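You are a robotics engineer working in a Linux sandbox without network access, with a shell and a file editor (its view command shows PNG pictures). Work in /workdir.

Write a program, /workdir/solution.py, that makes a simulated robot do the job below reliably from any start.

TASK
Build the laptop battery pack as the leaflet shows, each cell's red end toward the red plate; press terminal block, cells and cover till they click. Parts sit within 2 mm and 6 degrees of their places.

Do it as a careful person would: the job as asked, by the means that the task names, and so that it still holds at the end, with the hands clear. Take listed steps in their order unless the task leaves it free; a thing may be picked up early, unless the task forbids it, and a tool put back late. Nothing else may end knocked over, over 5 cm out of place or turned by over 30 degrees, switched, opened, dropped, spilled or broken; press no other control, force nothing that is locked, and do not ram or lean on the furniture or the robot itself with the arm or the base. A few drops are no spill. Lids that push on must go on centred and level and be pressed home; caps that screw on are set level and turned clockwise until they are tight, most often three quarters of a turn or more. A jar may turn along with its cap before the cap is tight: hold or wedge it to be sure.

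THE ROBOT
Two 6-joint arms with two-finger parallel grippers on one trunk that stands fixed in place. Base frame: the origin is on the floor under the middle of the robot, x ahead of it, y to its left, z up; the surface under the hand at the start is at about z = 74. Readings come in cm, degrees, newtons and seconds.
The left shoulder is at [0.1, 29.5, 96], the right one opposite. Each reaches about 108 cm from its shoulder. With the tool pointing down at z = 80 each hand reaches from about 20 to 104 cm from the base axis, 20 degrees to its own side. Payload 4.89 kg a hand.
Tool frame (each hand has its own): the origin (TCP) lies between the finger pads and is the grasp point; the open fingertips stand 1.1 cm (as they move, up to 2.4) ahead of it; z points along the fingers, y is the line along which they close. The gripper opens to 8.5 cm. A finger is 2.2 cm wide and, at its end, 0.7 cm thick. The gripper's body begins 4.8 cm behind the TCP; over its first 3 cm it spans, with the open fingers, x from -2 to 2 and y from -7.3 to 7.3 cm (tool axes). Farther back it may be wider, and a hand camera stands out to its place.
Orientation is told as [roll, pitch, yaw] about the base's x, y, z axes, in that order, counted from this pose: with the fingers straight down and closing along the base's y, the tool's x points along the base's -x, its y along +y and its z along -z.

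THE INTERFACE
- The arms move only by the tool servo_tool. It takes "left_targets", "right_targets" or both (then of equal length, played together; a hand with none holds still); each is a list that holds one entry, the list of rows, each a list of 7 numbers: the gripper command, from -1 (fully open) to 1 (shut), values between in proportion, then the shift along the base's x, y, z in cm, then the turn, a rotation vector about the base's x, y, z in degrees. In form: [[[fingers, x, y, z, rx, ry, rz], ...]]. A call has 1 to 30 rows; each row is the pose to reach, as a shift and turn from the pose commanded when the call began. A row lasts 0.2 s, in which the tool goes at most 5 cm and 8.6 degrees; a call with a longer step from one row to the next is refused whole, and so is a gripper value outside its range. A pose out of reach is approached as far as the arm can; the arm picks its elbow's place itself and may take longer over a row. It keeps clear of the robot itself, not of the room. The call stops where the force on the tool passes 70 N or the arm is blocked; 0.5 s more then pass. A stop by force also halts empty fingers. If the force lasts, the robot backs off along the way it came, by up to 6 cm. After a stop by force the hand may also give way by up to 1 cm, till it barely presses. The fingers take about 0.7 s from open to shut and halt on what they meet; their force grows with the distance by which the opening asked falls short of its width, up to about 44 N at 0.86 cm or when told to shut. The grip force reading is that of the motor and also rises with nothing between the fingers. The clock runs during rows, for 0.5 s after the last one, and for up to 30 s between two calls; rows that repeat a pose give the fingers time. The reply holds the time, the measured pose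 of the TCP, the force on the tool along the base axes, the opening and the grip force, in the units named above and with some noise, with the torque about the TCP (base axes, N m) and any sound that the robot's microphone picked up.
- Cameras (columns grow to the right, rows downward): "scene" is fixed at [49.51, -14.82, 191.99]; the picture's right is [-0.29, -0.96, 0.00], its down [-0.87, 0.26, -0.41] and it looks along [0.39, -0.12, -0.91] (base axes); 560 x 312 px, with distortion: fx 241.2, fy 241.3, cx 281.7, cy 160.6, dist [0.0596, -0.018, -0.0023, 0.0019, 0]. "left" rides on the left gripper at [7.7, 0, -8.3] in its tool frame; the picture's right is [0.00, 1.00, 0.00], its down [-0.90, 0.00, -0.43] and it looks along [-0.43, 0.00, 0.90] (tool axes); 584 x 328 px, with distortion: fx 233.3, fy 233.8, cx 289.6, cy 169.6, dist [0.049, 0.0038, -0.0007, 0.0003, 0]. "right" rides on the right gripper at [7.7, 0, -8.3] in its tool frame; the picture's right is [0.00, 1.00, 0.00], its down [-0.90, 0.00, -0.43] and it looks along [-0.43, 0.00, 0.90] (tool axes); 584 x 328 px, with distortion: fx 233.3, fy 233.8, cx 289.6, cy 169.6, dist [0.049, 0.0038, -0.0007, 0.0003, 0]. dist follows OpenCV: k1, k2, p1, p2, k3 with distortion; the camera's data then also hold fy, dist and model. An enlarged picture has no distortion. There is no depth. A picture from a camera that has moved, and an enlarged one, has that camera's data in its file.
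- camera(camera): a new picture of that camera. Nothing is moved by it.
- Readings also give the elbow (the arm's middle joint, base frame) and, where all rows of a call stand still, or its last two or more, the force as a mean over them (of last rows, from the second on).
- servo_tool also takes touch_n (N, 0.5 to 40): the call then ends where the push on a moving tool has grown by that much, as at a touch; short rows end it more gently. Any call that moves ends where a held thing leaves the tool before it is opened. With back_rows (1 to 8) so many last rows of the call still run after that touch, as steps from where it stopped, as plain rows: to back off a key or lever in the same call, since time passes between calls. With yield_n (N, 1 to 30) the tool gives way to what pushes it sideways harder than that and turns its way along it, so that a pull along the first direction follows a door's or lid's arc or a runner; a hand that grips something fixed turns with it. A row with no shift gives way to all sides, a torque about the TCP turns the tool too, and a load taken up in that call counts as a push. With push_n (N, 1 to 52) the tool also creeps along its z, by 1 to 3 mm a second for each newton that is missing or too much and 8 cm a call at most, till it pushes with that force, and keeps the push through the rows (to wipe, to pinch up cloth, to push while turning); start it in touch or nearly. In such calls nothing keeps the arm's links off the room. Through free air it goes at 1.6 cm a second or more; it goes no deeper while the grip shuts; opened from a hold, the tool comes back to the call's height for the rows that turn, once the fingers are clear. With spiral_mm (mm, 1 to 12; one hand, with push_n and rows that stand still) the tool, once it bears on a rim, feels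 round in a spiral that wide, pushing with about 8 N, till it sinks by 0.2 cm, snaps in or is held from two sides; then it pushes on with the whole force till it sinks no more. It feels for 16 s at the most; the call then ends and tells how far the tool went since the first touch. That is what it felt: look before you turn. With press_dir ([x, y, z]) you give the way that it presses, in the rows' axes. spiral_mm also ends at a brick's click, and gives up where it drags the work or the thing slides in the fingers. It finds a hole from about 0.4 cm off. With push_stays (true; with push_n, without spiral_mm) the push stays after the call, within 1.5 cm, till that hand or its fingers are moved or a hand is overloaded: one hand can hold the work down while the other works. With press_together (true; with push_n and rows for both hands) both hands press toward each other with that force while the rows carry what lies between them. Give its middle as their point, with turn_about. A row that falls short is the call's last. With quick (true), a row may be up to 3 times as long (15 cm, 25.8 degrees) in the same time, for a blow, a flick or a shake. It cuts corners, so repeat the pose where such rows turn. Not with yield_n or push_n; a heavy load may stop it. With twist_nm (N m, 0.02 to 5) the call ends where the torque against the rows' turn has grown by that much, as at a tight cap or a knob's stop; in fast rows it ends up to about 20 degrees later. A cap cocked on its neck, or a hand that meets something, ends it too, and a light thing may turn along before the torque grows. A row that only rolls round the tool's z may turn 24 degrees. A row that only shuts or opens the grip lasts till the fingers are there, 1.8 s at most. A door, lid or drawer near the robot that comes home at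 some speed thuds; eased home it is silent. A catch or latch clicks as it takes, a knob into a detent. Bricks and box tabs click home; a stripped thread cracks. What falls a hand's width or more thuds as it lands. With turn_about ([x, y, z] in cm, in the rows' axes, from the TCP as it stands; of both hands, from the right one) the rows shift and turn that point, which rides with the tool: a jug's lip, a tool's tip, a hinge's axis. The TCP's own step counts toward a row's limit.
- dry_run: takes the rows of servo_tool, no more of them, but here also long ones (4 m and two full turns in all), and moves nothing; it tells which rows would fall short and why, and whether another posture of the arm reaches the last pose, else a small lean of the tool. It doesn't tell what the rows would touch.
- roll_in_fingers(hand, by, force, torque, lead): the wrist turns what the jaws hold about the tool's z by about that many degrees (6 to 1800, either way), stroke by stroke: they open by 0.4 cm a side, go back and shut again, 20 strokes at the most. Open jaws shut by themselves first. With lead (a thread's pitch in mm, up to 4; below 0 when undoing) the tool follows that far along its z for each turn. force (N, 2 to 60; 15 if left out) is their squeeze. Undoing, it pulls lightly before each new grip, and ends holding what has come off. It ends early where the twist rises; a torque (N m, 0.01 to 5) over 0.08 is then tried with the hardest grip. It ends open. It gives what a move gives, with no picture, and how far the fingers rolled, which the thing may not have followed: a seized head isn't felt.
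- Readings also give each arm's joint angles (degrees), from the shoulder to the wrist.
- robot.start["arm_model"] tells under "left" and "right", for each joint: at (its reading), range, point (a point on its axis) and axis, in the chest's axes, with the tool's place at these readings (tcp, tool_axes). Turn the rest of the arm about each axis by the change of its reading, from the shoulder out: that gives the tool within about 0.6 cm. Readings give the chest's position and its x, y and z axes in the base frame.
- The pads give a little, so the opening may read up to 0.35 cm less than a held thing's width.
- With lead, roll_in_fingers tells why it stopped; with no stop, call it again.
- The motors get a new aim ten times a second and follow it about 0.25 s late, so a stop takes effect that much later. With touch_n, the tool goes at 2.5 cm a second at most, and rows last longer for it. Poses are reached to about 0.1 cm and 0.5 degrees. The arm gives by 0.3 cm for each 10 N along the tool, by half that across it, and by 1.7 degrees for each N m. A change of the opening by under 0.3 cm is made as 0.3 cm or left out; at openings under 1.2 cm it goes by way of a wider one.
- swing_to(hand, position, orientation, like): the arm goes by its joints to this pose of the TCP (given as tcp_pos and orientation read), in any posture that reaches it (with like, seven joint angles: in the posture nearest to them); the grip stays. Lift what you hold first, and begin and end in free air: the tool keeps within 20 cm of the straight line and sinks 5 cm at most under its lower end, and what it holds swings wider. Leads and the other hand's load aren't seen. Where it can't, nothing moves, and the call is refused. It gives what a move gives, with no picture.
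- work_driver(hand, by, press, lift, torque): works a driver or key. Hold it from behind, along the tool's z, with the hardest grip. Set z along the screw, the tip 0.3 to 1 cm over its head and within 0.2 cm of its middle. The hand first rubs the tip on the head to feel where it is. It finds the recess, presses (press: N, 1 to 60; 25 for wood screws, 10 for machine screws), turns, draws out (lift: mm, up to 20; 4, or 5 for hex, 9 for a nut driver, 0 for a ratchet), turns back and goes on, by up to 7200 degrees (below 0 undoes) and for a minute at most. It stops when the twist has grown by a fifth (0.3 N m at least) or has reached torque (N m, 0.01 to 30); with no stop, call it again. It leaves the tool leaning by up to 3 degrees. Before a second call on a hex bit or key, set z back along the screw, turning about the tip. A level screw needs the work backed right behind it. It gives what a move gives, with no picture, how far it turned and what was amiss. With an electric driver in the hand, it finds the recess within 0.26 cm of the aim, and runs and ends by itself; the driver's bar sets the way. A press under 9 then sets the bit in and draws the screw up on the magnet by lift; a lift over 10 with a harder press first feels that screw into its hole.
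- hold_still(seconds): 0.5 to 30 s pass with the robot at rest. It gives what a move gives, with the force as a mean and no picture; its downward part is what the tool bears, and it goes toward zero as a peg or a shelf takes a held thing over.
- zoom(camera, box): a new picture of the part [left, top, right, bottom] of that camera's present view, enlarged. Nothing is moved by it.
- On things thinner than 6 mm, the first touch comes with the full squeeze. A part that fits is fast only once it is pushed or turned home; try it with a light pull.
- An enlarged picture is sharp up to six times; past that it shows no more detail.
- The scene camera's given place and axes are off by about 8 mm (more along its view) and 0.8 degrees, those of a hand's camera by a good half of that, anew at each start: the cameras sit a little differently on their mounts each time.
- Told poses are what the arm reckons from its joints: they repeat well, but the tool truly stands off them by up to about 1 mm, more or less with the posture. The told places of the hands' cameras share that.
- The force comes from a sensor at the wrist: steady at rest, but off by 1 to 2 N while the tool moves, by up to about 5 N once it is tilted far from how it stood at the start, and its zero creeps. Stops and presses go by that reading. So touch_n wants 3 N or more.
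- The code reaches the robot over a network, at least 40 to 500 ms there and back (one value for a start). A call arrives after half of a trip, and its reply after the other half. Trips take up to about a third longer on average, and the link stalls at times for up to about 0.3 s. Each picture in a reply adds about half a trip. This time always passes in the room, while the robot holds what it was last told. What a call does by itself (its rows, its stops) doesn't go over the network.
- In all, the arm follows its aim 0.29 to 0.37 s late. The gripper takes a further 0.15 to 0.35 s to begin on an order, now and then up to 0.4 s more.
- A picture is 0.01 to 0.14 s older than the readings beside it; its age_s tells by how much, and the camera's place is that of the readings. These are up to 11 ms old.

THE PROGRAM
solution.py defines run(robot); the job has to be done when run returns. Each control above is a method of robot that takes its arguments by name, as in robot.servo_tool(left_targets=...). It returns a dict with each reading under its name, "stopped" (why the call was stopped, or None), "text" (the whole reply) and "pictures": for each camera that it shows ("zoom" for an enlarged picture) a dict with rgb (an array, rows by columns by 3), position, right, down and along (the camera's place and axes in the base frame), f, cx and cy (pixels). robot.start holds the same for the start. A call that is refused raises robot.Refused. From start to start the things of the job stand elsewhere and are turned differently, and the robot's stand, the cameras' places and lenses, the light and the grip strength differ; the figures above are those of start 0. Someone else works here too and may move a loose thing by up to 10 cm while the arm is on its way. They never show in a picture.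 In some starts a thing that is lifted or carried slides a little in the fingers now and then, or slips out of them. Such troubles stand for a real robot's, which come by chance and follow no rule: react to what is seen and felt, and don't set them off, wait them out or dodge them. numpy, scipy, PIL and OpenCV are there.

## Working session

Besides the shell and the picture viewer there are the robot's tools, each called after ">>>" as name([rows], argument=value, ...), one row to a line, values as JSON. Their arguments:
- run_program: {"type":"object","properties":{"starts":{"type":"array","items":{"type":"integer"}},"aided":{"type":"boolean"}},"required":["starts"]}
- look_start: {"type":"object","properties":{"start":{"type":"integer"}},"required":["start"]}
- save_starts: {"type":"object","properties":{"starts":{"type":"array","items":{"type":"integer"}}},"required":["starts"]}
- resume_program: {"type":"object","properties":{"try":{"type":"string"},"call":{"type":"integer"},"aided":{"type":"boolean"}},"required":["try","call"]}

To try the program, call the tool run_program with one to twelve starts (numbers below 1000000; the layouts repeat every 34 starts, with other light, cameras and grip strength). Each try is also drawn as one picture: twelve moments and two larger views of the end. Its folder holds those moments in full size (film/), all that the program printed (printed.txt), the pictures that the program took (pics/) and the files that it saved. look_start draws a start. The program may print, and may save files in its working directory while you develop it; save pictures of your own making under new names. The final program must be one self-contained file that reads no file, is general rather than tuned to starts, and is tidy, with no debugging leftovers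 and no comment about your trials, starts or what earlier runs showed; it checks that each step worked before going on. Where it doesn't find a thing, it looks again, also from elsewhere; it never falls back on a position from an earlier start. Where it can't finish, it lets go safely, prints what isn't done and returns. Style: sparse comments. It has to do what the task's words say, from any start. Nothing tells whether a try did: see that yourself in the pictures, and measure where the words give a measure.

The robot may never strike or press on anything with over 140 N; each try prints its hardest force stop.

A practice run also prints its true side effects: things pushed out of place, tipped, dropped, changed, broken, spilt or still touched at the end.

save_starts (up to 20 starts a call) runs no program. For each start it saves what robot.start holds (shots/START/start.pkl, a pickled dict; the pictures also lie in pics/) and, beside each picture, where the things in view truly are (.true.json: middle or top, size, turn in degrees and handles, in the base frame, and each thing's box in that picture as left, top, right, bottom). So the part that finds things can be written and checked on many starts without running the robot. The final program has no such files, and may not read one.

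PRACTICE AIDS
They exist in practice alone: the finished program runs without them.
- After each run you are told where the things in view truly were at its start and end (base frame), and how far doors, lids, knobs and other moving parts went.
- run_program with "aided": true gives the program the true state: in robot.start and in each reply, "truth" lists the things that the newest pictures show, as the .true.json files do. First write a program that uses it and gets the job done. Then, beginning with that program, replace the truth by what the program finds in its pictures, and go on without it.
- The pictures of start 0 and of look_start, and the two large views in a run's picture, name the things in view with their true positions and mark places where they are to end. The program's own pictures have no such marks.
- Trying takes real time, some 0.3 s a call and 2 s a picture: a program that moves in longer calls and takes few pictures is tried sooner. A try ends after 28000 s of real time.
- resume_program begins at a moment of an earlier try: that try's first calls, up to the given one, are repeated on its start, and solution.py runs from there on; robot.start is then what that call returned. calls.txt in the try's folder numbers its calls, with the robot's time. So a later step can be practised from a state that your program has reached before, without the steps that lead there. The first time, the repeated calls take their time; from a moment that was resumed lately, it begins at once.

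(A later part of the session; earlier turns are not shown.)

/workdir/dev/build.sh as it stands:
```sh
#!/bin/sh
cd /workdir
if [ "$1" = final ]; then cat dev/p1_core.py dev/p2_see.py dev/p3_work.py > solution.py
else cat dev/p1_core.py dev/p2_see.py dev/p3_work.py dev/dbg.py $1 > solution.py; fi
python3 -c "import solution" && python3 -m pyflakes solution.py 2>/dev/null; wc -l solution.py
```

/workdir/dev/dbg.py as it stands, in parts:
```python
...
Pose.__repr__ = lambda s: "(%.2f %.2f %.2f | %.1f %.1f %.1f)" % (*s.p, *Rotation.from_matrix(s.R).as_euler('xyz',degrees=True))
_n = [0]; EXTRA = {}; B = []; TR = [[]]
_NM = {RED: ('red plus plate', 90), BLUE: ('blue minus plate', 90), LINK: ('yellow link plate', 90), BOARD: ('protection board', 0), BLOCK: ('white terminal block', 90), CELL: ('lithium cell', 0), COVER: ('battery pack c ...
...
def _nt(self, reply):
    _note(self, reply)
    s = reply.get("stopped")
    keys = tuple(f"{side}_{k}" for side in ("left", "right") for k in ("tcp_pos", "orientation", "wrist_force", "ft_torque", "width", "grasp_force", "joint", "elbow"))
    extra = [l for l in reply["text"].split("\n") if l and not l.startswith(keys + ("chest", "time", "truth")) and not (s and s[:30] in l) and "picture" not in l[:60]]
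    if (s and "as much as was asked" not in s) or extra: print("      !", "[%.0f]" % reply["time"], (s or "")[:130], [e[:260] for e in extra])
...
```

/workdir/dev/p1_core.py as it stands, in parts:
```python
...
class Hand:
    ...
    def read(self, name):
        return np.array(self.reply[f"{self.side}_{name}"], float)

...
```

>>> run_program(starts=[0,1,2,3,5,12,13,16], aided=true)

```text
start 0: the program crashed; ended at 7 s after 4 calls; force stops 0; side effects: none; picture: runs/009_start0/film.png
truly, at the start (base frame, cm): blue minus plate middle [73.9, -8.3, 75.4], turned -87.0 degrees; yellow link plate middle [74.2, -14.7, 75.4], turned -87.0 degrees; yellow link plate middle [73.8, -5.1, 75.4], turned -87.0 degrees; red plus plate middle [74.1, -11.5, 75.4], turned -87.0 degrees; protection board middle [73.7, -1.9, 75.3], turned 3.0 degrees; white terminal block middle [76.5, 3.9, 74.7], turned -22.0 degrees; lithium cell middle [62.2, -39.7, 74.9], turned 87.0 degrees; lithium cell middle [70.8, -22.1, 74.9], turned 50.0 degrees; lithium cell middle [71.0, -36.4, 75.4], turned 6.0 degrees; lithium cell middle [92.5, -44.0, 74.9], turned -167.0 degrees; lithium cell middle [73.6, -58.1, 74.9], turned -32.0 degrees; lithium cell middle [76.7, -42.4, 75.3], turned -173.0 degrees; battery pack cover middle [92.0, -15.5, 74.6], turned -91.0 degrees; laptop drive middle [32.0, -60.0, 90.3], turned -83.0 degrees; wireless card middle [48.0, -73.0, 90.1], turned -83.0 degrees; cell cradle middle [71.2, -38.0, 74.5], turned -84.0 degrees
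truly, at the end (base frame, cm): blue minus plate middle [73.9, -8.3, 75.4], turned -87.0 degrees; yellow link plate middle [74.2, -14.7, 75.4], turned -87.0 degrees; yellow link plate middle [73.8, -5.1, 75.4], turned -87.0 degrees; red plus plate middle [74.1, -11.5, 75.4], turned -87.0 degrees; protection board middle [73.7, -1.9, 75.3], turned 3.0 degrees; white terminal block middle [76.5, 3.9, 74.7], turned -22.0 degrees; lithium cell middle [62.2, -39.7, 74.9], turned 87.0 degrees; lithium cell middle [70.8, -22.1, 74.9], turned 50.0 degrees; lithium cell middle [71.0, -36.4, 75.4], turned 6.0 degrees; lithium cell middle [92.5, -44.0, 74.9], turned -167.0 degrees; lithium cell middle [73.6, -58.1, 74.9], turned -32.0 degrees; lithium cell middle [76.7, -42.4, 75.3], turned -173.0 degrees; battery pack cover middle [92.0, -15.5, 74.6], turned -91.0 degrees; cell cradle middle [71.2, -38.0, 74.5], turned -84.0 degrees; laptop drive middle [32.0, -60.0, 90.3], turned -83.0 degrees
      ! [3]  ["left joints allow a turn about the tool's z of: [150.0, -190.0]"]
      ! [4]  ["right joints allow a turn about the tool's z of: [190.0, -150.0]"]
      ! [6]  ["right joints allow a turn about the tool's z of: [170.0, -170.0]"]
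Traceback (most recent call last):
  File "solution.py", line 1156, in run
    builder.build()
    ~~~~~~~~~~~~~^^
  File "solution.py", line 1143, in build
    self.shell = calibrate(hand, find_shell(hand))
                                 ~~~~~~~~~~^^^^^^
  File "solution.py", line 385, in find_shell
    view = hand.zoom([90, 10, 494, 237])
  File "solution.py", line 1177, in _z
    v = _zoom(self, box)
  File "solution.py", line 284, in zoom
    self.note(self.robot.zoom(camera=self.side, box=box))
    ~~~~~~~~~^^^^^^^^^^^^^^^^^^^^^^^^^^^^^^^^^^^^^^^^^^^^
  File "solution.py", line 1197, in _nt
    if (s and "as much as was asked" not in s) or extra: print("      !", "[%.0f]" % reply["time"], (s or "")[:130], [e[:260] for e in extra])
                                                                                     ~~~~~^^^^^^^^
KeyError: 'time'

start 1: the program crashed; ended at 7 s after 4 calls; force stops 0; side effects: none; picture: runs/009_start1/film.png
truly, at the start (base frame, cm): blue minus plate middle [57.9, -9.7, 75.4], turned -94.0 degrees; yellow link plate middle [57.4, -16.1, 75.4], turned -94.0 degrees; yellow link plate middle [58.1, -6.5, 75.4], turned -94.0 degrees; red plus plate middle [57.6, -12.9, 75.4], turned -94.0 degrees; protection board middle [58.3, -3.3, 75.3], turned -4.0 degrees; white terminal block middle [72.5, -1.7, 74.7], turned 58.0 degrees; lithium cell middle [60.4, -34.5, 75.4], turned -78.0 degrees; lithium cell middle [62.4, -57.7, 74.9], turned 155.0 degrees; lithium cell middle [70.3, -53.3, 74.9], turned -73.0 degrees; lithium cell middle [52.7, -30.6, 74.9], turned 101.0 degrees; lithium cell middle [50.1, -45.4, 74.9], turned -34.0 degrees; lithium cell middle [82.0, -43.8, 74.9], turned -89.0 degrees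; battery pack cover middle [83.2, -19.6, 74.6], turned -97.0 degrees; wireless card middle [38.0, -73.0, 90.1], turned -83.0 degrees; wireless card middle [33.0, -73.0, 90.1], turned -90.0 degrees; slotted parts stand middle [57.9, -9.7, 74.5], turned -94.0 degrees
truly, at the end (base frame, cm): blue minus plate middle [57.9, -9.7, 75.4], turned -94.0 degrees; yellow link plate middle [57.4, -16.1, 75.4], turned -94.0 degrees; yellow link plate middle [58.1, -6.5, 75.4], turned -94.0 degrees; red plus plate middle [57.6, -12.9, 75.4], turned -94.0 degrees; protection board middle [58.3, -3.3, 75.3], turned -4.0 degrees; white terminal block middle [72.5, -1.7, 74.7], turned 58.0 degrees; lithium cell middle [60.4, -34.5, 75.4], turned -78.0 degrees; lithium cell middle [62.4, -57.7, 74.9], turned 155.0 degrees; lithium cell middle [70.3, -53.3, 74.9], turned -73.0 degrees; lithium cell middle [52.7, -30.6, 74.9], turned 101.0 degrees; lithium cell middle [50.1, -45.4, 74.9], turned -34.0 degrees; lithium cell middle [82.0, -43.8, 74.9], turned -89.0 degrees; battery pack cover middle [83.2, -19.6, 74.6], turned -97.0 degrees; cell cradle middle [60.0, -36.0, 74.5], turned -90.0 degrees; battery pack shell middle [72.5, -23.0, 75.2], turned -90.0 degrees; slotted parts stand middle [57.9, -9.7, 74.5], turned -94.0 degrees
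      ! [3]  ["left joints allow a turn about the tool's z of: [150.0, -190.0]"]
      ! [4]  ["right joints allow a turn about the tool's z of: [200.0, -140.0]"]
      ! [6]  ["right joints allow a turn about the tool's z of: [170.0, -170.0]"]
Traceback (most recent call last):
  File "solution.py", line 1156, in run
    builder.build()
    ~~~~~~~~~~~~~^^
  File "solution.py", line 1143, in build
    self.shell = calibrate(hand, find_shell(hand))
                                 ~~~~~~~~~~^^^^^^
  File "solution.py", line 385, in find_shell
    view = hand.zoom([90, 10, 494, 237])
  File "solution.py", line 1177, in _z
    v = _zoom(self, box)
  File "solution.py", line 284, in zoom
    self.note(self.robot.zoom(camera=self.side, box=box))
    ~~~~~~~~~^^^^^^^^^^^^^^^^^^^^^^^^^^^^^^^^^^^^^^^^^^^^
  File "solution.py", line 1197, in _nt
    if (s and "as much as was asked" not in s) or extra: print("      !", "[%.0f]" % reply["time"], (s or "")[:130], [e[:260] for e in extra])
                                                                                     ~~~~~^^^^^^^^
KeyError: 'time'

start 2: the program crashed; ended at 7 s after 4 calls; force stops 0; side effects: none; picture: runs/009_start2/film.png
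truly, at the start (base frame, cm): blue minus plate middle [67.3, -13.4, 75.4], turned -74.0 degrees; yellow link plate middle [69.1, -19.5, 75.4], turned -74.0 degrees; yellow link plate middle [66.4, -10.3, 75.4], turned -74.0 degrees; red plus plate middle [68.2, -16.4, 75.4], turned -74.0 degrees; protection board middle [65.5, -7.2, 75.3], turned 16.0 degrees; white terminal block middle [62.3, 0.2, 74.7], turned -137.0 degrees; lithium cell middle [58.7, -23.0, 74.9], turned -97.0 degrees; lithium cell middle [81.4, -41.8, 74.9], turned -85.0 degrees; lithium cell middle [77.9, -44.3, 74.9], turned 61.0 degrees; lithium cell middle [68.7, -53.8, 74.9], turned 170.0 degrees; lithium cell middle [65.0, -46.0, 75.5], turned -25.0 degrees; lithium cell middle [59.0, -34.6, 74.9], turned -95.0 degrees; battery pack cover middle [91.4, -37.4, 74.6], turned 90.0 degrees; wireless card middle [43.0, -73.0, 90.1], turned -83.0 degrees; wireless card middle [38.0, -73.0, 90.1], turned -90.0 degrees; laptop drive middle [27.0, -60.0, 90.3], turned -83.0 degrees
truly, at the end (base frame, cm): blue minus plate middle [67.3, -13.4, 75.4], turned -74.0 degrees; yellow link plate middle [69.1, -19.5, 75.4], turned -74.0 degrees; yellow link plate middle [66.4, -10.3, 75.4], turned -74.0 degrees; red plus plate middle [68.2, -16.4, 75.4], turned -74.0 degrees; protection board middle [65.5, -7.2, 75.3], turned 16.0 degrees; white terminal block middle [62.3, 0.2, 74.7], turned -137.0 degrees; lithium cell middle [58.7, -23.0, 74.9], turned -97.0 degrees; lithium cell middle [81.4, -41.8, 74.9], turned -85.0 degrees; lithium cell middle [77.9, -44.3, 74.9], turned 61.0 degrees; lithium cell middle [68.7, -53.8, 74.9], turned 170.0 degrees; lithium cell middle [65.0, -46.0, 75.5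], turned -25.0 degrees; lithium cell middle [59.0, -34.6, 74.9], turned -95.0 degrees; battery pack cover middle [91.4, -37.4, 74.6], turned 90.0 degrees; cell cradle middle [66.9, -37.2, 74.5], turned -93.0 degrees
      ! [3]  ["left joints allow a turn about the tool's z of: [150.0, -190.0]"]
      ! [5]  ["right joints allow a turn about the tool's z of: [200.0, -140.0]"]
      ! [7]  ["right joints allow a turn about the tool's z of: [170.0, -170.0]"]
Traceback (most recent call last):
  File "solution.py", line 1156, in run
    builder.build()
    ~~~~~~~~~~~~~^^
  File "solution.py", line 1143, in build
    self.shell = calibrate(hand, find_shell(hand))
                                 ~~~~~~~~~~^^^^^^
  File "solution.py", line 385, in find_shell
    view = hand.zoom([90, 10, 494, 237])
  File "solution.py", line 1177, in _z
    v = _zoom(self, box)
  File "solution.py", line 284, in zoom
    self.note(self.robot.zoom(camera=self.side, box=box))
    ~~~~~~~~~^^^^^^^^^^^^^^^^^^^^^^^^^^^^^^^^^^^^^^^^^^^^
  File "solution.py", line 1197, in _nt
    if (s and "as much as was asked" not in s) or extra: print("      !", "[%.0f]" % reply["time"], (s or "")[:130], [e[:260] for e in extra])
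                                                                                     ~~~~~^^^^^^^^
KeyError: 'time'

start 3: the program crashed; ended at 8 s after 4 calls; force stops 0; side effects: none; picture: runs/009_start3/film.png
truly, at the start (base frame, cm): blue minus plate middle [73.8, -13.9, 75.4], turned -99.0 degrees; yellow link plate middle [72.8, -20.3, 75.4], turned -99.0 degrees; yellow link plate middle [74.3, -10.8, 75.4], turned -99.0 degrees; red plus plate middle [73.3, -17.1, 75.4], turned -99.0 degrees; protection board middle [74.8, -7.6, 75.3], turned -9.0 degrees; white terminal block middle [63.0, -32.4, 74.7], turned -69.0 degrees; lithium cell middle [86.0, -55.4, 74.9], turned -129.0 degrees; lithium cell middle [87.5, -46.2, 74.9], turned 94.0 degrees; lithium cell middle [81.7, -47.4, 74.9], turned -81.0 degrees; lithium cell middle [62.6, -47.4, 74.9], turned 92.0 degrees; lithium cell middle [74.2, -35.7, 75.4], turned -164.0 degrees; lithium cell middle [65.5, -26.6, 74.9], turned -27.0 degrees; battery pack cover middle [94.5, -41.3, 74.6], turned 90.0 degrees; laptop drive middle [32.0, -65.0, 90.3], turned -83.0 degrees; wireless card middle [43.0, -78.0, 90.1], turned -90.0 degrees; wireless card middle [48.0, -78.0, 90.1], turned -83.0 degrees
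truly, at the end (base frame, cm): blue minus plate middle [73.8, -13.9, 75.4], turned -99.0 degrees; yellow link plate middle [72.8, -20.3, 75.4], turned -99.0 degrees; yellow link plate middle [74.3, -10.8, 75.4], turned -99.0 degrees; red plus plate middle [73.3, -17.1, 75.4], turned -99.0 degrees; protection board middle [74.8, -7.6, 75.3], turned -9.0 degrees; white terminal block middle [63.0, -32.4, 74.7], turned -69.0 degrees; lithium cell middle [86.0, -55.4, 74.9], turned -129.0 degrees; lithium cell middle [87.5, -46.2, 74.9], turned 94.0 degrees; lithium cell middle [81.7, -47.4, 74.9], turned -81.0 degrees; lithium cell middle [62.6, -47.4, 74.9], turned 92.0 degrees; lithium cell middle [74.2, -35.7, 75.4], turned -164.0 degrees; lithium cell middle [65.5, -26.6, 74.9], turned -27.0 degrees; battery pack cover middle [94.5, -41.3, 74.6], turned 90.0 degrees; cell cradle middle [70.0, -41.0, 74.5], turned -90.0 degrees
      ! [3]  ["left joints allow a turn about the tool's z of: [150.0, -190.0]"]
      ! [5]  ["right joints allow a turn about the tool's z of: [210.0, -130.0]"]
      ! [8]  ["right joints allow a turn about the tool's z of: [170.0, -170.0]"]
Traceback (most recent call last):
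  File "solution.py", line 1156, in run
    builder.build()
    ~~~~~~~~~~~~~^^
  File "solution.py", line 1143, in build
    self.shell = calibrate(hand, find_shell(hand))
                                 ~~~~~~~~~~^^^^^^
  File "solution.py", line 385, in find_shell
    view = hand.zoom([90, 10, 494, 237])
  File "solution.py", line 1177, in _z
    v = _zoom(self, box)
  File "solution.py", line 284, in zoom
    self.note(self.robot.zoom(camera=self.side, box=box))
    ~~~~~~~~~^^^^^^^^^^^^^^^^^^^^^^^^^^^^^^^^^^^^^^^^^^^^
  File "solution.py", line 1197, in _nt
    if (s and "as much as was asked" not in s) or extra: print("      !", "[%.0f]" % reply["time"], (s or "")[:130], [e[:260] for e in extra])
                                                                                     ~~~~~^^^^^^^^
KeyError: 'time'

start 5: the program crashed; ended at 7 s after 4 calls; force stops 0; side effects: none; picture: runs/009_start5/film.png
truly, at the start (base frame, cm): blue minus plate middle [56.5, -17.6, 75.4], turned -105.0 degrees; yellow link plate middle [54.8, -23.8, 75.4], turned -105.0 degrees; yellow link plate middle [57.3, -14.5, 75.4], turned -105.0 degrees; red plus plate middle [55.6, -20.7, 75.4], turned -105.0 degrees; protection board middle [58.2, -11.4, 75.3], turned -15.0 degrees; white terminal block middle [84.9, -37.6, 74.7], turned -158.0 degrees; lithium cell middle [56.7, -31.2, 74.9], turned -116.0 degrees; lithium cell middle [47.3, -30.5, 74.9], turned -144.0 degrees; lithium cell middle [48.0, -41.9, 74.9], turned -102.0 degrees; lithium cell middle [67.2, -57.2, 74.9], turned -9.0 degrees; lithium cell middle [77.0, -48.1, 74.9], turned 61.0 degrees; lithium cell middle [61.5, -66.0, 74.9], turned -55.0 degrees; battery pack cover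 middle [75.0, -16.4, 74.6], turned -92.0 degrees; cell cradle middle [55.0, -46.0, 74.5], turned -90.0 degrees; slotted parts stand middle [56.5, -17.6, 74.5], turned -105.0 degrees; battery pack shell middle [67.5, -33.0, 75.2], turned -90.0 degrees
truly, at the end (base frame, cm): blue minus plate middle [56.5, -17.6, 75.4], turned -105.0 degrees; yellow link plate middle [54.8, -23.8, 75.4], turned -105.0 degrees; yellow link plate middle [57.3, -14.5, 75.4], turned -105.0 degrees; red plus plate middle [55.6, -20.7, 75.4], turned -105.0 degrees; protection board middle [58.2, -11.4, 75.3], turned -15.0 degrees; white terminal block middle [84.9, -37.6, 74.7], turned -158.0 degrees; lithium cell middle [56.7, -31.2, 74.9], turned -116.0 degrees; lithium cell middle [47.3, -30.5, 74.9], turned -144.0 degrees; lithium cell middle [48.0, -41.9, 74.9], turned -102.0 degrees; lithium cell middle [67.2, -57.2, 74.9], turned -9.0 degrees; lithium cell middle [77.0, -48.1, 74.9], turned 61.0 degrees; lithium cell middle [61.5, -66.0, 74.9], turned -55.0 degrees; battery pack cover middle [75.0, -16.4, 74.6], turned -92.0 degrees; slotted parts stand middle [56.5, -17.6, 74.5], turned -105.0 degrees; battery pack shell middle [67.5, -33.0, 75.2], turned -90.0 degrees; cell cradle middle [55.0, -46.0, 74.5], turned -90.0 degrees
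      ! [3]  ["left joints allow a turn about the tool's z of: [150.0, -190.0]"]
      ! [5]  ["right joints allow a turn about the tool's z of: [190.0, -150.0]"]
      ! [6]  ["right joints allow a turn about the tool's z of: [170.0, -170.0]"]
Traceback (most recent call last):
  File "solution.py", line 1156, in run
    builder.build()
    ~~~~~~~~~~~~~^^
  File "solution.py", line 1143, in build
    self.shell = calibrate(hand, find_shell(hand))
                                 ~~~~~~~~~~^^^^^^
  File "solution.py", line 385, in find_shell
    view = hand.zoom([90, 10, 494, 237])
  File "solution.py", line 1177, in _z
    v = _zoom(self, box)
  File "solution.py", line 284, in zoom
    self.note(self.robot.zoom(camera=self.side, box=box))
    ~~~~~~~~~^^^^^^^^^^^^^^^^^^^^^^^^^^^^^^^^^^^^^^^^^^^^
  File "solution.py", line 1197, in _nt
    if (s and "as much as was asked" not in s) or extra: print("      !", "[%.0f]" % reply["time"], (s or "")[:130], [e[:260] for e in extra])
                                                                                     ~~~~~^^^^^^^^
KeyError: 'time'

start 12: the program crashed; ended at 8 s after 4 calls; force stops 0; side effects: none; picture: runs/009_start12/film.png
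truly, at the start (base frame, cm): blue minus plate middle [42.2, -6.9, 75.4], turned -96.0 degrees; yellow link plate middle [41.6, -13.3, 75.4], turned -96.0 degrees; yellow link plate middle [42.6, -3.8, 75.4], turned -96.0 degrees; red plus plate middle [41.9, -10.1, 75.4], turned -96.0 degrees; protection board middle [42.9, -0.6, 75.3], turned -6.0 degrees; white terminal block middle [53.8, -1.2, 74.7], turned 83.0 degrees; lithium cell middle [39.0, -19.6, 74.9], turned -27.0 degrees; lithium cell middle [63.0, -14.5, 74.9], turned 54.0 degrees; lithium cell middle [32.1, -33.2, 74.9], turned -77.0 degrees; lithium cell middle [52.9, -45.3, 74.9], turned -127.0 degrees; lithium cell middle [33.3, -10.9, 74.9], turned 56.0 degrees; lithium cell middle [50.6, -45.1, 74.9], turned 55.0 degrees; battery pack cover middle [64.3, -38.1, 74.6], turned -78.0 degrees; cell cradle middle [40.0, -36.0, 74.5], turned -90.0 degrees; slotted parts stand middle [42.2, -6.9, 74.5], turned -96.0 degrees; battery pack shell middle [52.5, -23.0, 75.2], turned -90.0 degrees
truly, at the end (base frame, cm): blue minus plate middle [42.2, -6.9, 75.4], turned -96.0 degrees; yellow link plate middle [41.6, -13.3, 75.4], turned -96.0 degrees; yellow link plate middle [42.6, -3.8, 75.4], turned -96.0 degrees; red plus plate middle [41.9, -10.1, 75.4], turned -96.0 degrees; protection board middle [42.9, -0.6, 75.3], turned -6.0 degrees; white terminal block middle [53.8, -1.2, 74.7], turned 83.0 degrees; lithium cell middle [39.0, -19.6, 74.9], turned -27.0 degrees; lithium cell middle [63.0, -14.5, 74.9], turned 54.0 degrees; lithium cell middle [32.1, -33.2, 74.9], turned -77.0 degrees; lithium cell middle [52.9, -45.3, 74.9], turned -127.0 degrees; lithium cell middle [33.3, -10.9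, 74.9], turned 56.0 degrees; lithium cell middle [50.6, -45.1, 74.9], turned 55.0 degrees; battery pack cover middle [64.3, -38.1, 74.6], turned -78.0 degrees; battery pack shell middle [52.5, -23.0, 75.2], turned -90.0 degrees; cell cradle middle [40.0, -36.0, 74.5], turned -90.0 degrees; battery leaflet middle [83.0, -21.3, 87.3], turned -87.0 degrees
      ! [3]  ["left joints allow a turn about the tool's z of: [150.0, -190.0]"]
      ! [5]  ["right joints allow a turn about the tool's z of: [210.0, -130.0]"]
      ! [7]  ["right joints allow a turn about the tool's z of: [170.0, -170.0]"]
Traceback (most recent call last):
  File "solution.py", line 1156, in run
    builder.build()
    ~~~~~~~~~~~~~^^
  File "solution.py", line 1143, in build
    self.shell = calibrate(hand, find_shell(hand))
                                 ~~~~~~~~~~^^^^^^
  File "solution.py", line 385, in find_shell
    view = hand.zoom([90, 10, 494, 237])
  File "solution.py", line 1177, in _z
    v = _zoom(self, box)
  File "solution.py", line 284, in zoom
    self.note(self.robot.zoom(camera=self.side, box=box))
    ~~~~~~~~~^^^^^^^^^^^^^^^^^^^^^^^^^^^^^^^^^^^^^^^^^^^^
  File "solution.py", line 1197, in _nt
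    if (s and "as much as was asked" not in s) or extra: print("      !", "[%.0f]" % reply["time"], (s or "")[:130], [e[:260] for e in extra])
                                                                                     ~~~~~^^^^^^^^
KeyError: 'time'

start 13: the program crashed; ended at 6 s after 4 calls; force stops 0; side effects: none; picture: runs/009_start13/film.png
truly, at the start (base frame, cm): blue minus plate middle [72.0, -8.6, 75.4], turned -83.0 degrees; yellow link plate middle [72.8, -14.9, 75.4], turned -83.0 degrees; yellow link plate middle [71.6, -5.4, 75.4], turned -83.0 degrees; red plus plate middle [72.4, -11.7, 75.4], turned -83.0 degrees; protection board middle [71.2, -2.2, 75.3], turned 7.0 degrees; white terminal block middle [92.8, -37.8, 74.7], turned 106.0 degrees; lithium cell middle [62.7, -24.2, 74.9], turned -91.0 degrees; lithium cell middle [62.6, -36.1, 74.9], turned -98.0 degrees; lithium cell middle [67.2, -21.9, 74.9], turned 97.0 degrees; lithium cell middle [87.9, -44.8, 74.9], turned -115.0 degrees; lithium cell middle [69.9, -34.8, 75.4], turned -110.0 degrees; lithium cell middle [74.9, -56.4, 74.9], turned 155.0 degrees; battery pack cover middle [94.0, -20.1, 74.6], turned -76.0 degrees; laptop drive middle [32.0, -60.0, 90.3], turned -83.0 degrees; cell cradle middle [70.1, -36.3, 74.5], turned -93.0 degrees; slotted parts stand middle [72.0, -8.6, 74.5], turned -83.0 degrees
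truly, at the end (base frame, cm): blue minus plate middle [72.0, -8.6, 75.4], turned -83.0 degrees; yellow link plate middle [72.8, -14.9, 75.4], turned -83.0 degrees; yellow link plate middle [71.6, -5.4, 75.4], turned -83.0 degrees; red plus plate middle [72.4, -11.7, 75.4], turned -83.0 degrees; protection board middle [71.2, -2.2, 75.3], turned 7.0 degrees; white terminal block middle [92.8, -37.8, 74.7], turned 106.0 degrees; lithium cell middle [62.7, -24.2, 74.9], turned -91.0 degrees; lithium cell middle [62.6, -36.1, 74.9], turned -98.0 degrees; lithium cell middle [67.2, -21.9, 74.9], turned 97.0 degrees; lithium cell middle [87.9, -44.8, 74.9], turned -115.0 degrees; lithium cell middle [69.9, -34.8, 75.4], turned -110.0 degrees; lithium cell middle [74.9, -56.4, 74.9], turned 155.0 degrees; battery pack cover middle [94.0, -20.1, 74.6], turned -76.0 degrees; cell cradle middle [70.1, -36.3, 74.5], turned -93.0 degrees; laptop drive middle [32.0, -60.0, 90.3], turned -83.0 degrees
      ! [3]  ["left joints allow a turn about the tool's z of: [150.0, -190.0]"]
      ! [4]  ["right joints allow a turn about the tool's z of: [190.0, -150.0]"]
      ! [6]  ["right joints allow a turn about the tool's z of: [170.0, -170.0]"]
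Traceback (most recent call last):
  File "solution.py", line 1156, in run
    builder.build()
    ~~~~~~~~~~~~~^^
  File "solution.py", line 1143, in build
    self.shell = calibrate(hand, find_shell(hand))
                                 ~~~~~~~~~~^^^^^^
  File "solution.py", line 385, in find_shell
    view = hand.zoom([90, 10, 494, 237])
  File "solution.py", line 1177, in _z
    v = _zoom(self, box)
  File "solution.py", line 284, in zoom
    self.note(self.robot.zoom(camera=self.side, box=box))
    ~~~~~~~~~^^^^^^^^^^^^^^^^^^^^^^^^^^^^^^^^^^^^^^^^^^^^
  File "solution.py", line 1197, in _nt
    if (s and "as much as was asked" not in s) or extra: print("      !", "[%.0f]" % reply["time"], (s or "")[:130], [e[:260] for e in extra])
                                                                                     ~~~~~^^^^^^^^
KeyError: 'time'

start 16: the program crashed; ended at 7 s after 4 calls; force stops 0; side effects: none; picture: runs/009_start16/film.png
truly, at the start (base frame, cm): blue minus plate middle [72.3, -5.9, 75.4], turned -87.0 degrees; yellow link plate middle [72.7, -12.3, 75.4], turned -87.0 degrees; yellow link plate middle [72.1, -2.7, 75.4], turned -87.0 degrees; red plus plate middle [72.5, -9.1, 75.4], turned -87.0 degrees; protection board middle [72.0, 0.5, 75.3], turned 3.0 degrees; white terminal block middle [90.2, -27.2, 74.7], turned 177.0 degrees; lithium cell middle [68.6, -19.5, 74.9], turned 80.0 degrees; lithium cell middle [81.7, -45.0, 74.9], turned 89.0 degrees; lithium cell middle [94.3, -35.3, 74.9], turned 161.0 degrees; lithium cell middle [61.0, -33.5, 74.9], turned 80.0 degrees; lithium cell middle [73.3, -19.9, 74.9], turned -99.0 degrees; lithium cell middle [78.6, -55.1, 74.9], turned -25.0 degrees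; battery pack cover middle [95.0, -11.3, 74.6], turned -74.0 degrees; cell cradle middle [70.0, -36.0, 74.5], turned -90.0 degrees; battery pack shell middle [82.5, -23.0, 75.2], turned -90.0 degrees; slotted parts stand middle [72.3, -5.9, 74.5], turned -87.0 degrees
truly, at the end (base frame, cm): blue minus plate middle [72.3, -5.9, 75.4], turned -87.0 degrees; yellow link plate middle [72.7, -12.3, 75.4], turned -87.0 degrees; yellow link plate middle [72.1, -2.7, 75.4], turned -87.0 degrees; red plus plate middle [72.5, -9.1, 75.4], turned -87.0 degrees; protection board middle [72.0, 0.5, 75.3], turned 3.0 degrees; white terminal block middle [90.2, -27.2, 74.7], turned 177.0 degrees; lithium cell middle [68.6, -19.5, 74.9], turned 80.0 degrees; lithium cell middle [81.7, -45.0, 74.9], turned 89.0 degrees; lithium cell middle [94.3, -35.3, 74.9], turned 161.0 degrees; lithium cell middle [61.0, -33.5, 74.9], turned 80.0 degrees; lithium cell middle [73.3, -19.9, 74.9], turned -99.0 degrees; lithium cell middle [78.6, -55.1, 74.9], turned -25.0 degrees; battery pack cover middle [95.0, -11.3, 74.6], turned -74.0 degrees; cell cradle middle [70.0, -36.0, 74.5], turned -90.0 degrees; laptop drive middle [32.0, -60.0, 90.3], turned -83.0 degrees
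      ! [3]  ["left joints allow a turn about the tool's z of: [150.0, -190.0]"]
      ! [4]  ["right joints allow a turn about the tool's z of: [180.0, -160.0]"]
      ! [6]  ["right joints allow a turn about the tool's z of: [170.0, -170.0]"]
Traceback (most recent call last):
  File "solution.py", line 1156, in run
    builder.build()
    ~~~~~~~~~~~~~^^
  File "solution.py", line 1143, in build
    self.shell = calibrate(hand, find_shell(hand))
                                 ~~~~~~~~~~^^^^^^
  File "solution.py", line 385, in find_shell
    view = hand.zoom([90, 10, 494, 237])
  File "solution.py", line 1177, in _z
    v = _zoom(self, box)
  File "solution.py", line 284, in zoom
    self.note(self.robot.zoom(camera=self.side, box=box))
    ~~~~~~~~~^^^^^^^^^^^^^^^^^^^^^^^^^^^^^^^^^^^^^^^^^^^^
  File "solution.py", line 1197, in _nt
    if (s and "as much as was asked" not in s) or extra: print("      !", "[%.0f]" % reply["time"], (s or "")[:130], [e[:260] for e in extra])
                                                                                     ~~~~~^^^^^^^^
KeyError: 'time'
```

```bash
cd /workdir && python3 - <<'E'
s=open('dev/dbg.py').read()
s=s.replace('% reply["time"], (s or','% self.reply["time"], (s or').replace('"grasp_force", "joint", "elbow"))','"grasp_force", "joint", "elbow")) + ("left joints", "right joints")')
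s=s.replace("_n = [0];","""import builtins as _bi
def print(*a):
    with open('log.txt', 'a') as f: _bi.print(*a, file=f)
    if a and str(a[0]).startswith(('Stopped', 'The battery')) or 'trying again' in str(a[-1]): _bi.print(*a)
_n = [0];""")
open('dev/dbg.py','w').write(s)
E
dev/build.sh; wc -l dev/p*.py
```

```text
1226 solution.py
  423 dev/p1_core.py
  313 dev/p2_see.py
  277 dev/p2_see.v1.py
  424 dev/p3_work.py
 1437 total
```

>>> run_program(starts=[5,12], aided=true)

```text
start 5: the program ran to its end; ended at 1006 s after 506 calls; force stops 0; side effects: none; picture: runs/010_start5/film.png
truly, at the start (base frame, cm): blue minus plate middle [56.5, -17.6, 75.4], turned -105.0 degrees; yellow link plate middle [54.8, -23.8, 75.4], turned -105.0 degrees; yellow link plate middle [57.3, -14.5, 75.4], turned -105.0 degrees; red plus plate middle [55.6, -20.7, 75.4], turned -105.0 degrees; protection board middle [58.2, -11.4, 75.3], turned -15.0 degrees; white terminal block middle [84.9, -37.6, 74.7], turned -158.0 degrees; lithium cell middle [56.7, -31.2, 74.9], turned -116.0 degrees; lithium cell middle [47.3, -30.5, 74.9], turned -144.0 degrees; lithium cell middle [48.0, -41.9, 74.9], turned -102.0 degrees; lithium cell middle [67.2, -57.2, 74.9], turned -9.0 degrees; lithium cell middle [77.0, -48.1, 74.9], turned 61.0 degrees; lithium cell middle [61.5, -66.0, 74.9], turned -55.0 degrees; battery pack cover middle [75.0, -16.4, 74.6], turned -92.0 degrees; cell cradle middle [55.0, -46.0, 74.5], turned -90.0 degrees; slotted parts stand middle [56.5, -17.6, 74.5], turned -105.0 degrees; battery pack shell middle [67.5, -33.0, 75.2], turned -90.0 degrees
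truly, at the end (base frame, cm): blue minus plate middle [67.1, -21.6, 75.5], turned 90.0 degrees; yellow link plate middle [67.2, -35.6, 75.5], turned -90.0 degrees; yellow link plate middle [67.1, -28.6, 75.5], turned 90.0 degrees; red plus plate middle [67.2, -42.6, 75.5], turned 90.0 degrees; protection board middle [69.7, -32.1, 75.5], turned 90.0 degrees; white terminal block middle [67.6, -44.8, 75.4], turned -90.0 degrees; lithium cell middle [68.2, -39.0, 75.6], turned -90.0 degrees; lithium cell middle [66.0, -39.0, 75.6], turned -90.0 degrees; lithium cell middle [66.0, -25.0, 75.6], turned -90.0 degrees; lithium cell middle [66.0, -32.0, 75.6], turned -90.0 degrees; battery pack cover middle [67.6, -33.0, 76.1], turned -90.0 degrees; battery pack shell middle [67.6, -33.0, 75.2], turned -90.0 degrees; cell cradle middle [55.0, -46.0, 74.5], turned -90.0 degrees; slotted parts stand middle [56.5, -17.7, 74.5], turned -105.0 degrees; battery leaflet middle [98.7, -31.8, 87.3], turned -90.0 degrees
the minus plate is not in its seat - trying again
the link plate slipped out of the fingers - trying again
the protection board slipped out of the fingers - trying again
the protection board was not gripped - trying again
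the protection board was not gripped - trying again
the protection board was not gripped - trying again
the protection board was not gripped - trying again
the protection board was not gripped - trying again
the protection board was not gripped - trying again
the cell slipped out of the fingers - trying again
The battery pack is built.

start 12: the program ran to its end; ended at 658 s after 318 calls; force stops 0; side effects: none; picture: runs/010_start12/film.png
truly, at the start (base frame, cm): blue minus plate middle [42.2, -6.9, 75.4], turned -96.0 degrees; yellow link plate middle [41.6, -13.3, 75.4], turned -96.0 degrees; yellow link plate middle [42.6, -3.8, 75.4], turned -96.0 degrees; red plus plate middle [41.9, -10.1, 75.4], turned -96.0 degrees; protection board middle [42.9, -0.6, 75.3], turned -6.0 degrees; white terminal block middle [53.8, -1.2, 74.7], turned 83.0 degrees; lithium cell middle [39.0, -19.6, 74.9], turned -27.0 degrees; lithium cell middle [63.0, -14.5, 74.9], turned 54.0 degrees; lithium cell middle [32.1, -33.2, 74.9], turned -77.0 degrees; lithium cell middle [52.9, -45.3, 74.9], turned -127.0 degrees; lithium cell middle [33.3, -10.9, 74.9], turned 56.0 degrees; lithium cell middle [50.6, -45.1, 74.9], turned 55.0 degrees; battery pack cover middle [64.3, -38.1, 74.6], turned -78.0 degrees; cell cradle middle [40.0, -36.0, 74.5], turned -90.0 degrees; slotted parts stand middle [42.2, -6.9, 74.5], turned -96.0 degrees; battery pack shell middle [52.5, -23.0, 75.2], turned -90.0 degrees
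truly, at the end (base frame, cm): blue minus plate middle [52.2, -11.4, 75.5], turned 90.0 degrees; yellow link plate middle [52.1, -25.5, 75.5], turned 90.0 degrees; yellow link plate middle [52.1, -18.4, 75.5], turned 90.0 degrees; red plus plate middle [52.1, -32.5, 75.5], turned 90.0 degrees; protection board middle [54.8, -22.0, 75.5], turned 90.0 degrees; white terminal block middle [52.6, -34.7, 75.4], turned -90.0 degrees; lithium cell middle [53.2, -14.9, 75.6], turned -90.0 degrees; lithium cell middle [53.2, -21.9, 75.6], turned -90.0 degrees; lithium cell middle [51.0, -21.9, 75.6], turned -90.0 degrees; lithium cell middle [51.0, -28.9, 75.6], turned -90.0 degrees; battery pack cover middle [52.6, -22.9, 76.1], turned -90.0 degrees; battery pack shell middle [52.6, -22.9, 75.2], turned -90.0 degrees; cell cradle middle [40.0, -36.0, 74.5], turned -90.0 degrees; slotted parts stand middle [42.2, -6.9, 74.5], turned -96.0 degrees; battery leaflet middle [83.0, -21.3, 87.3], turned -87.0 degrees
The battery pack is built.
```

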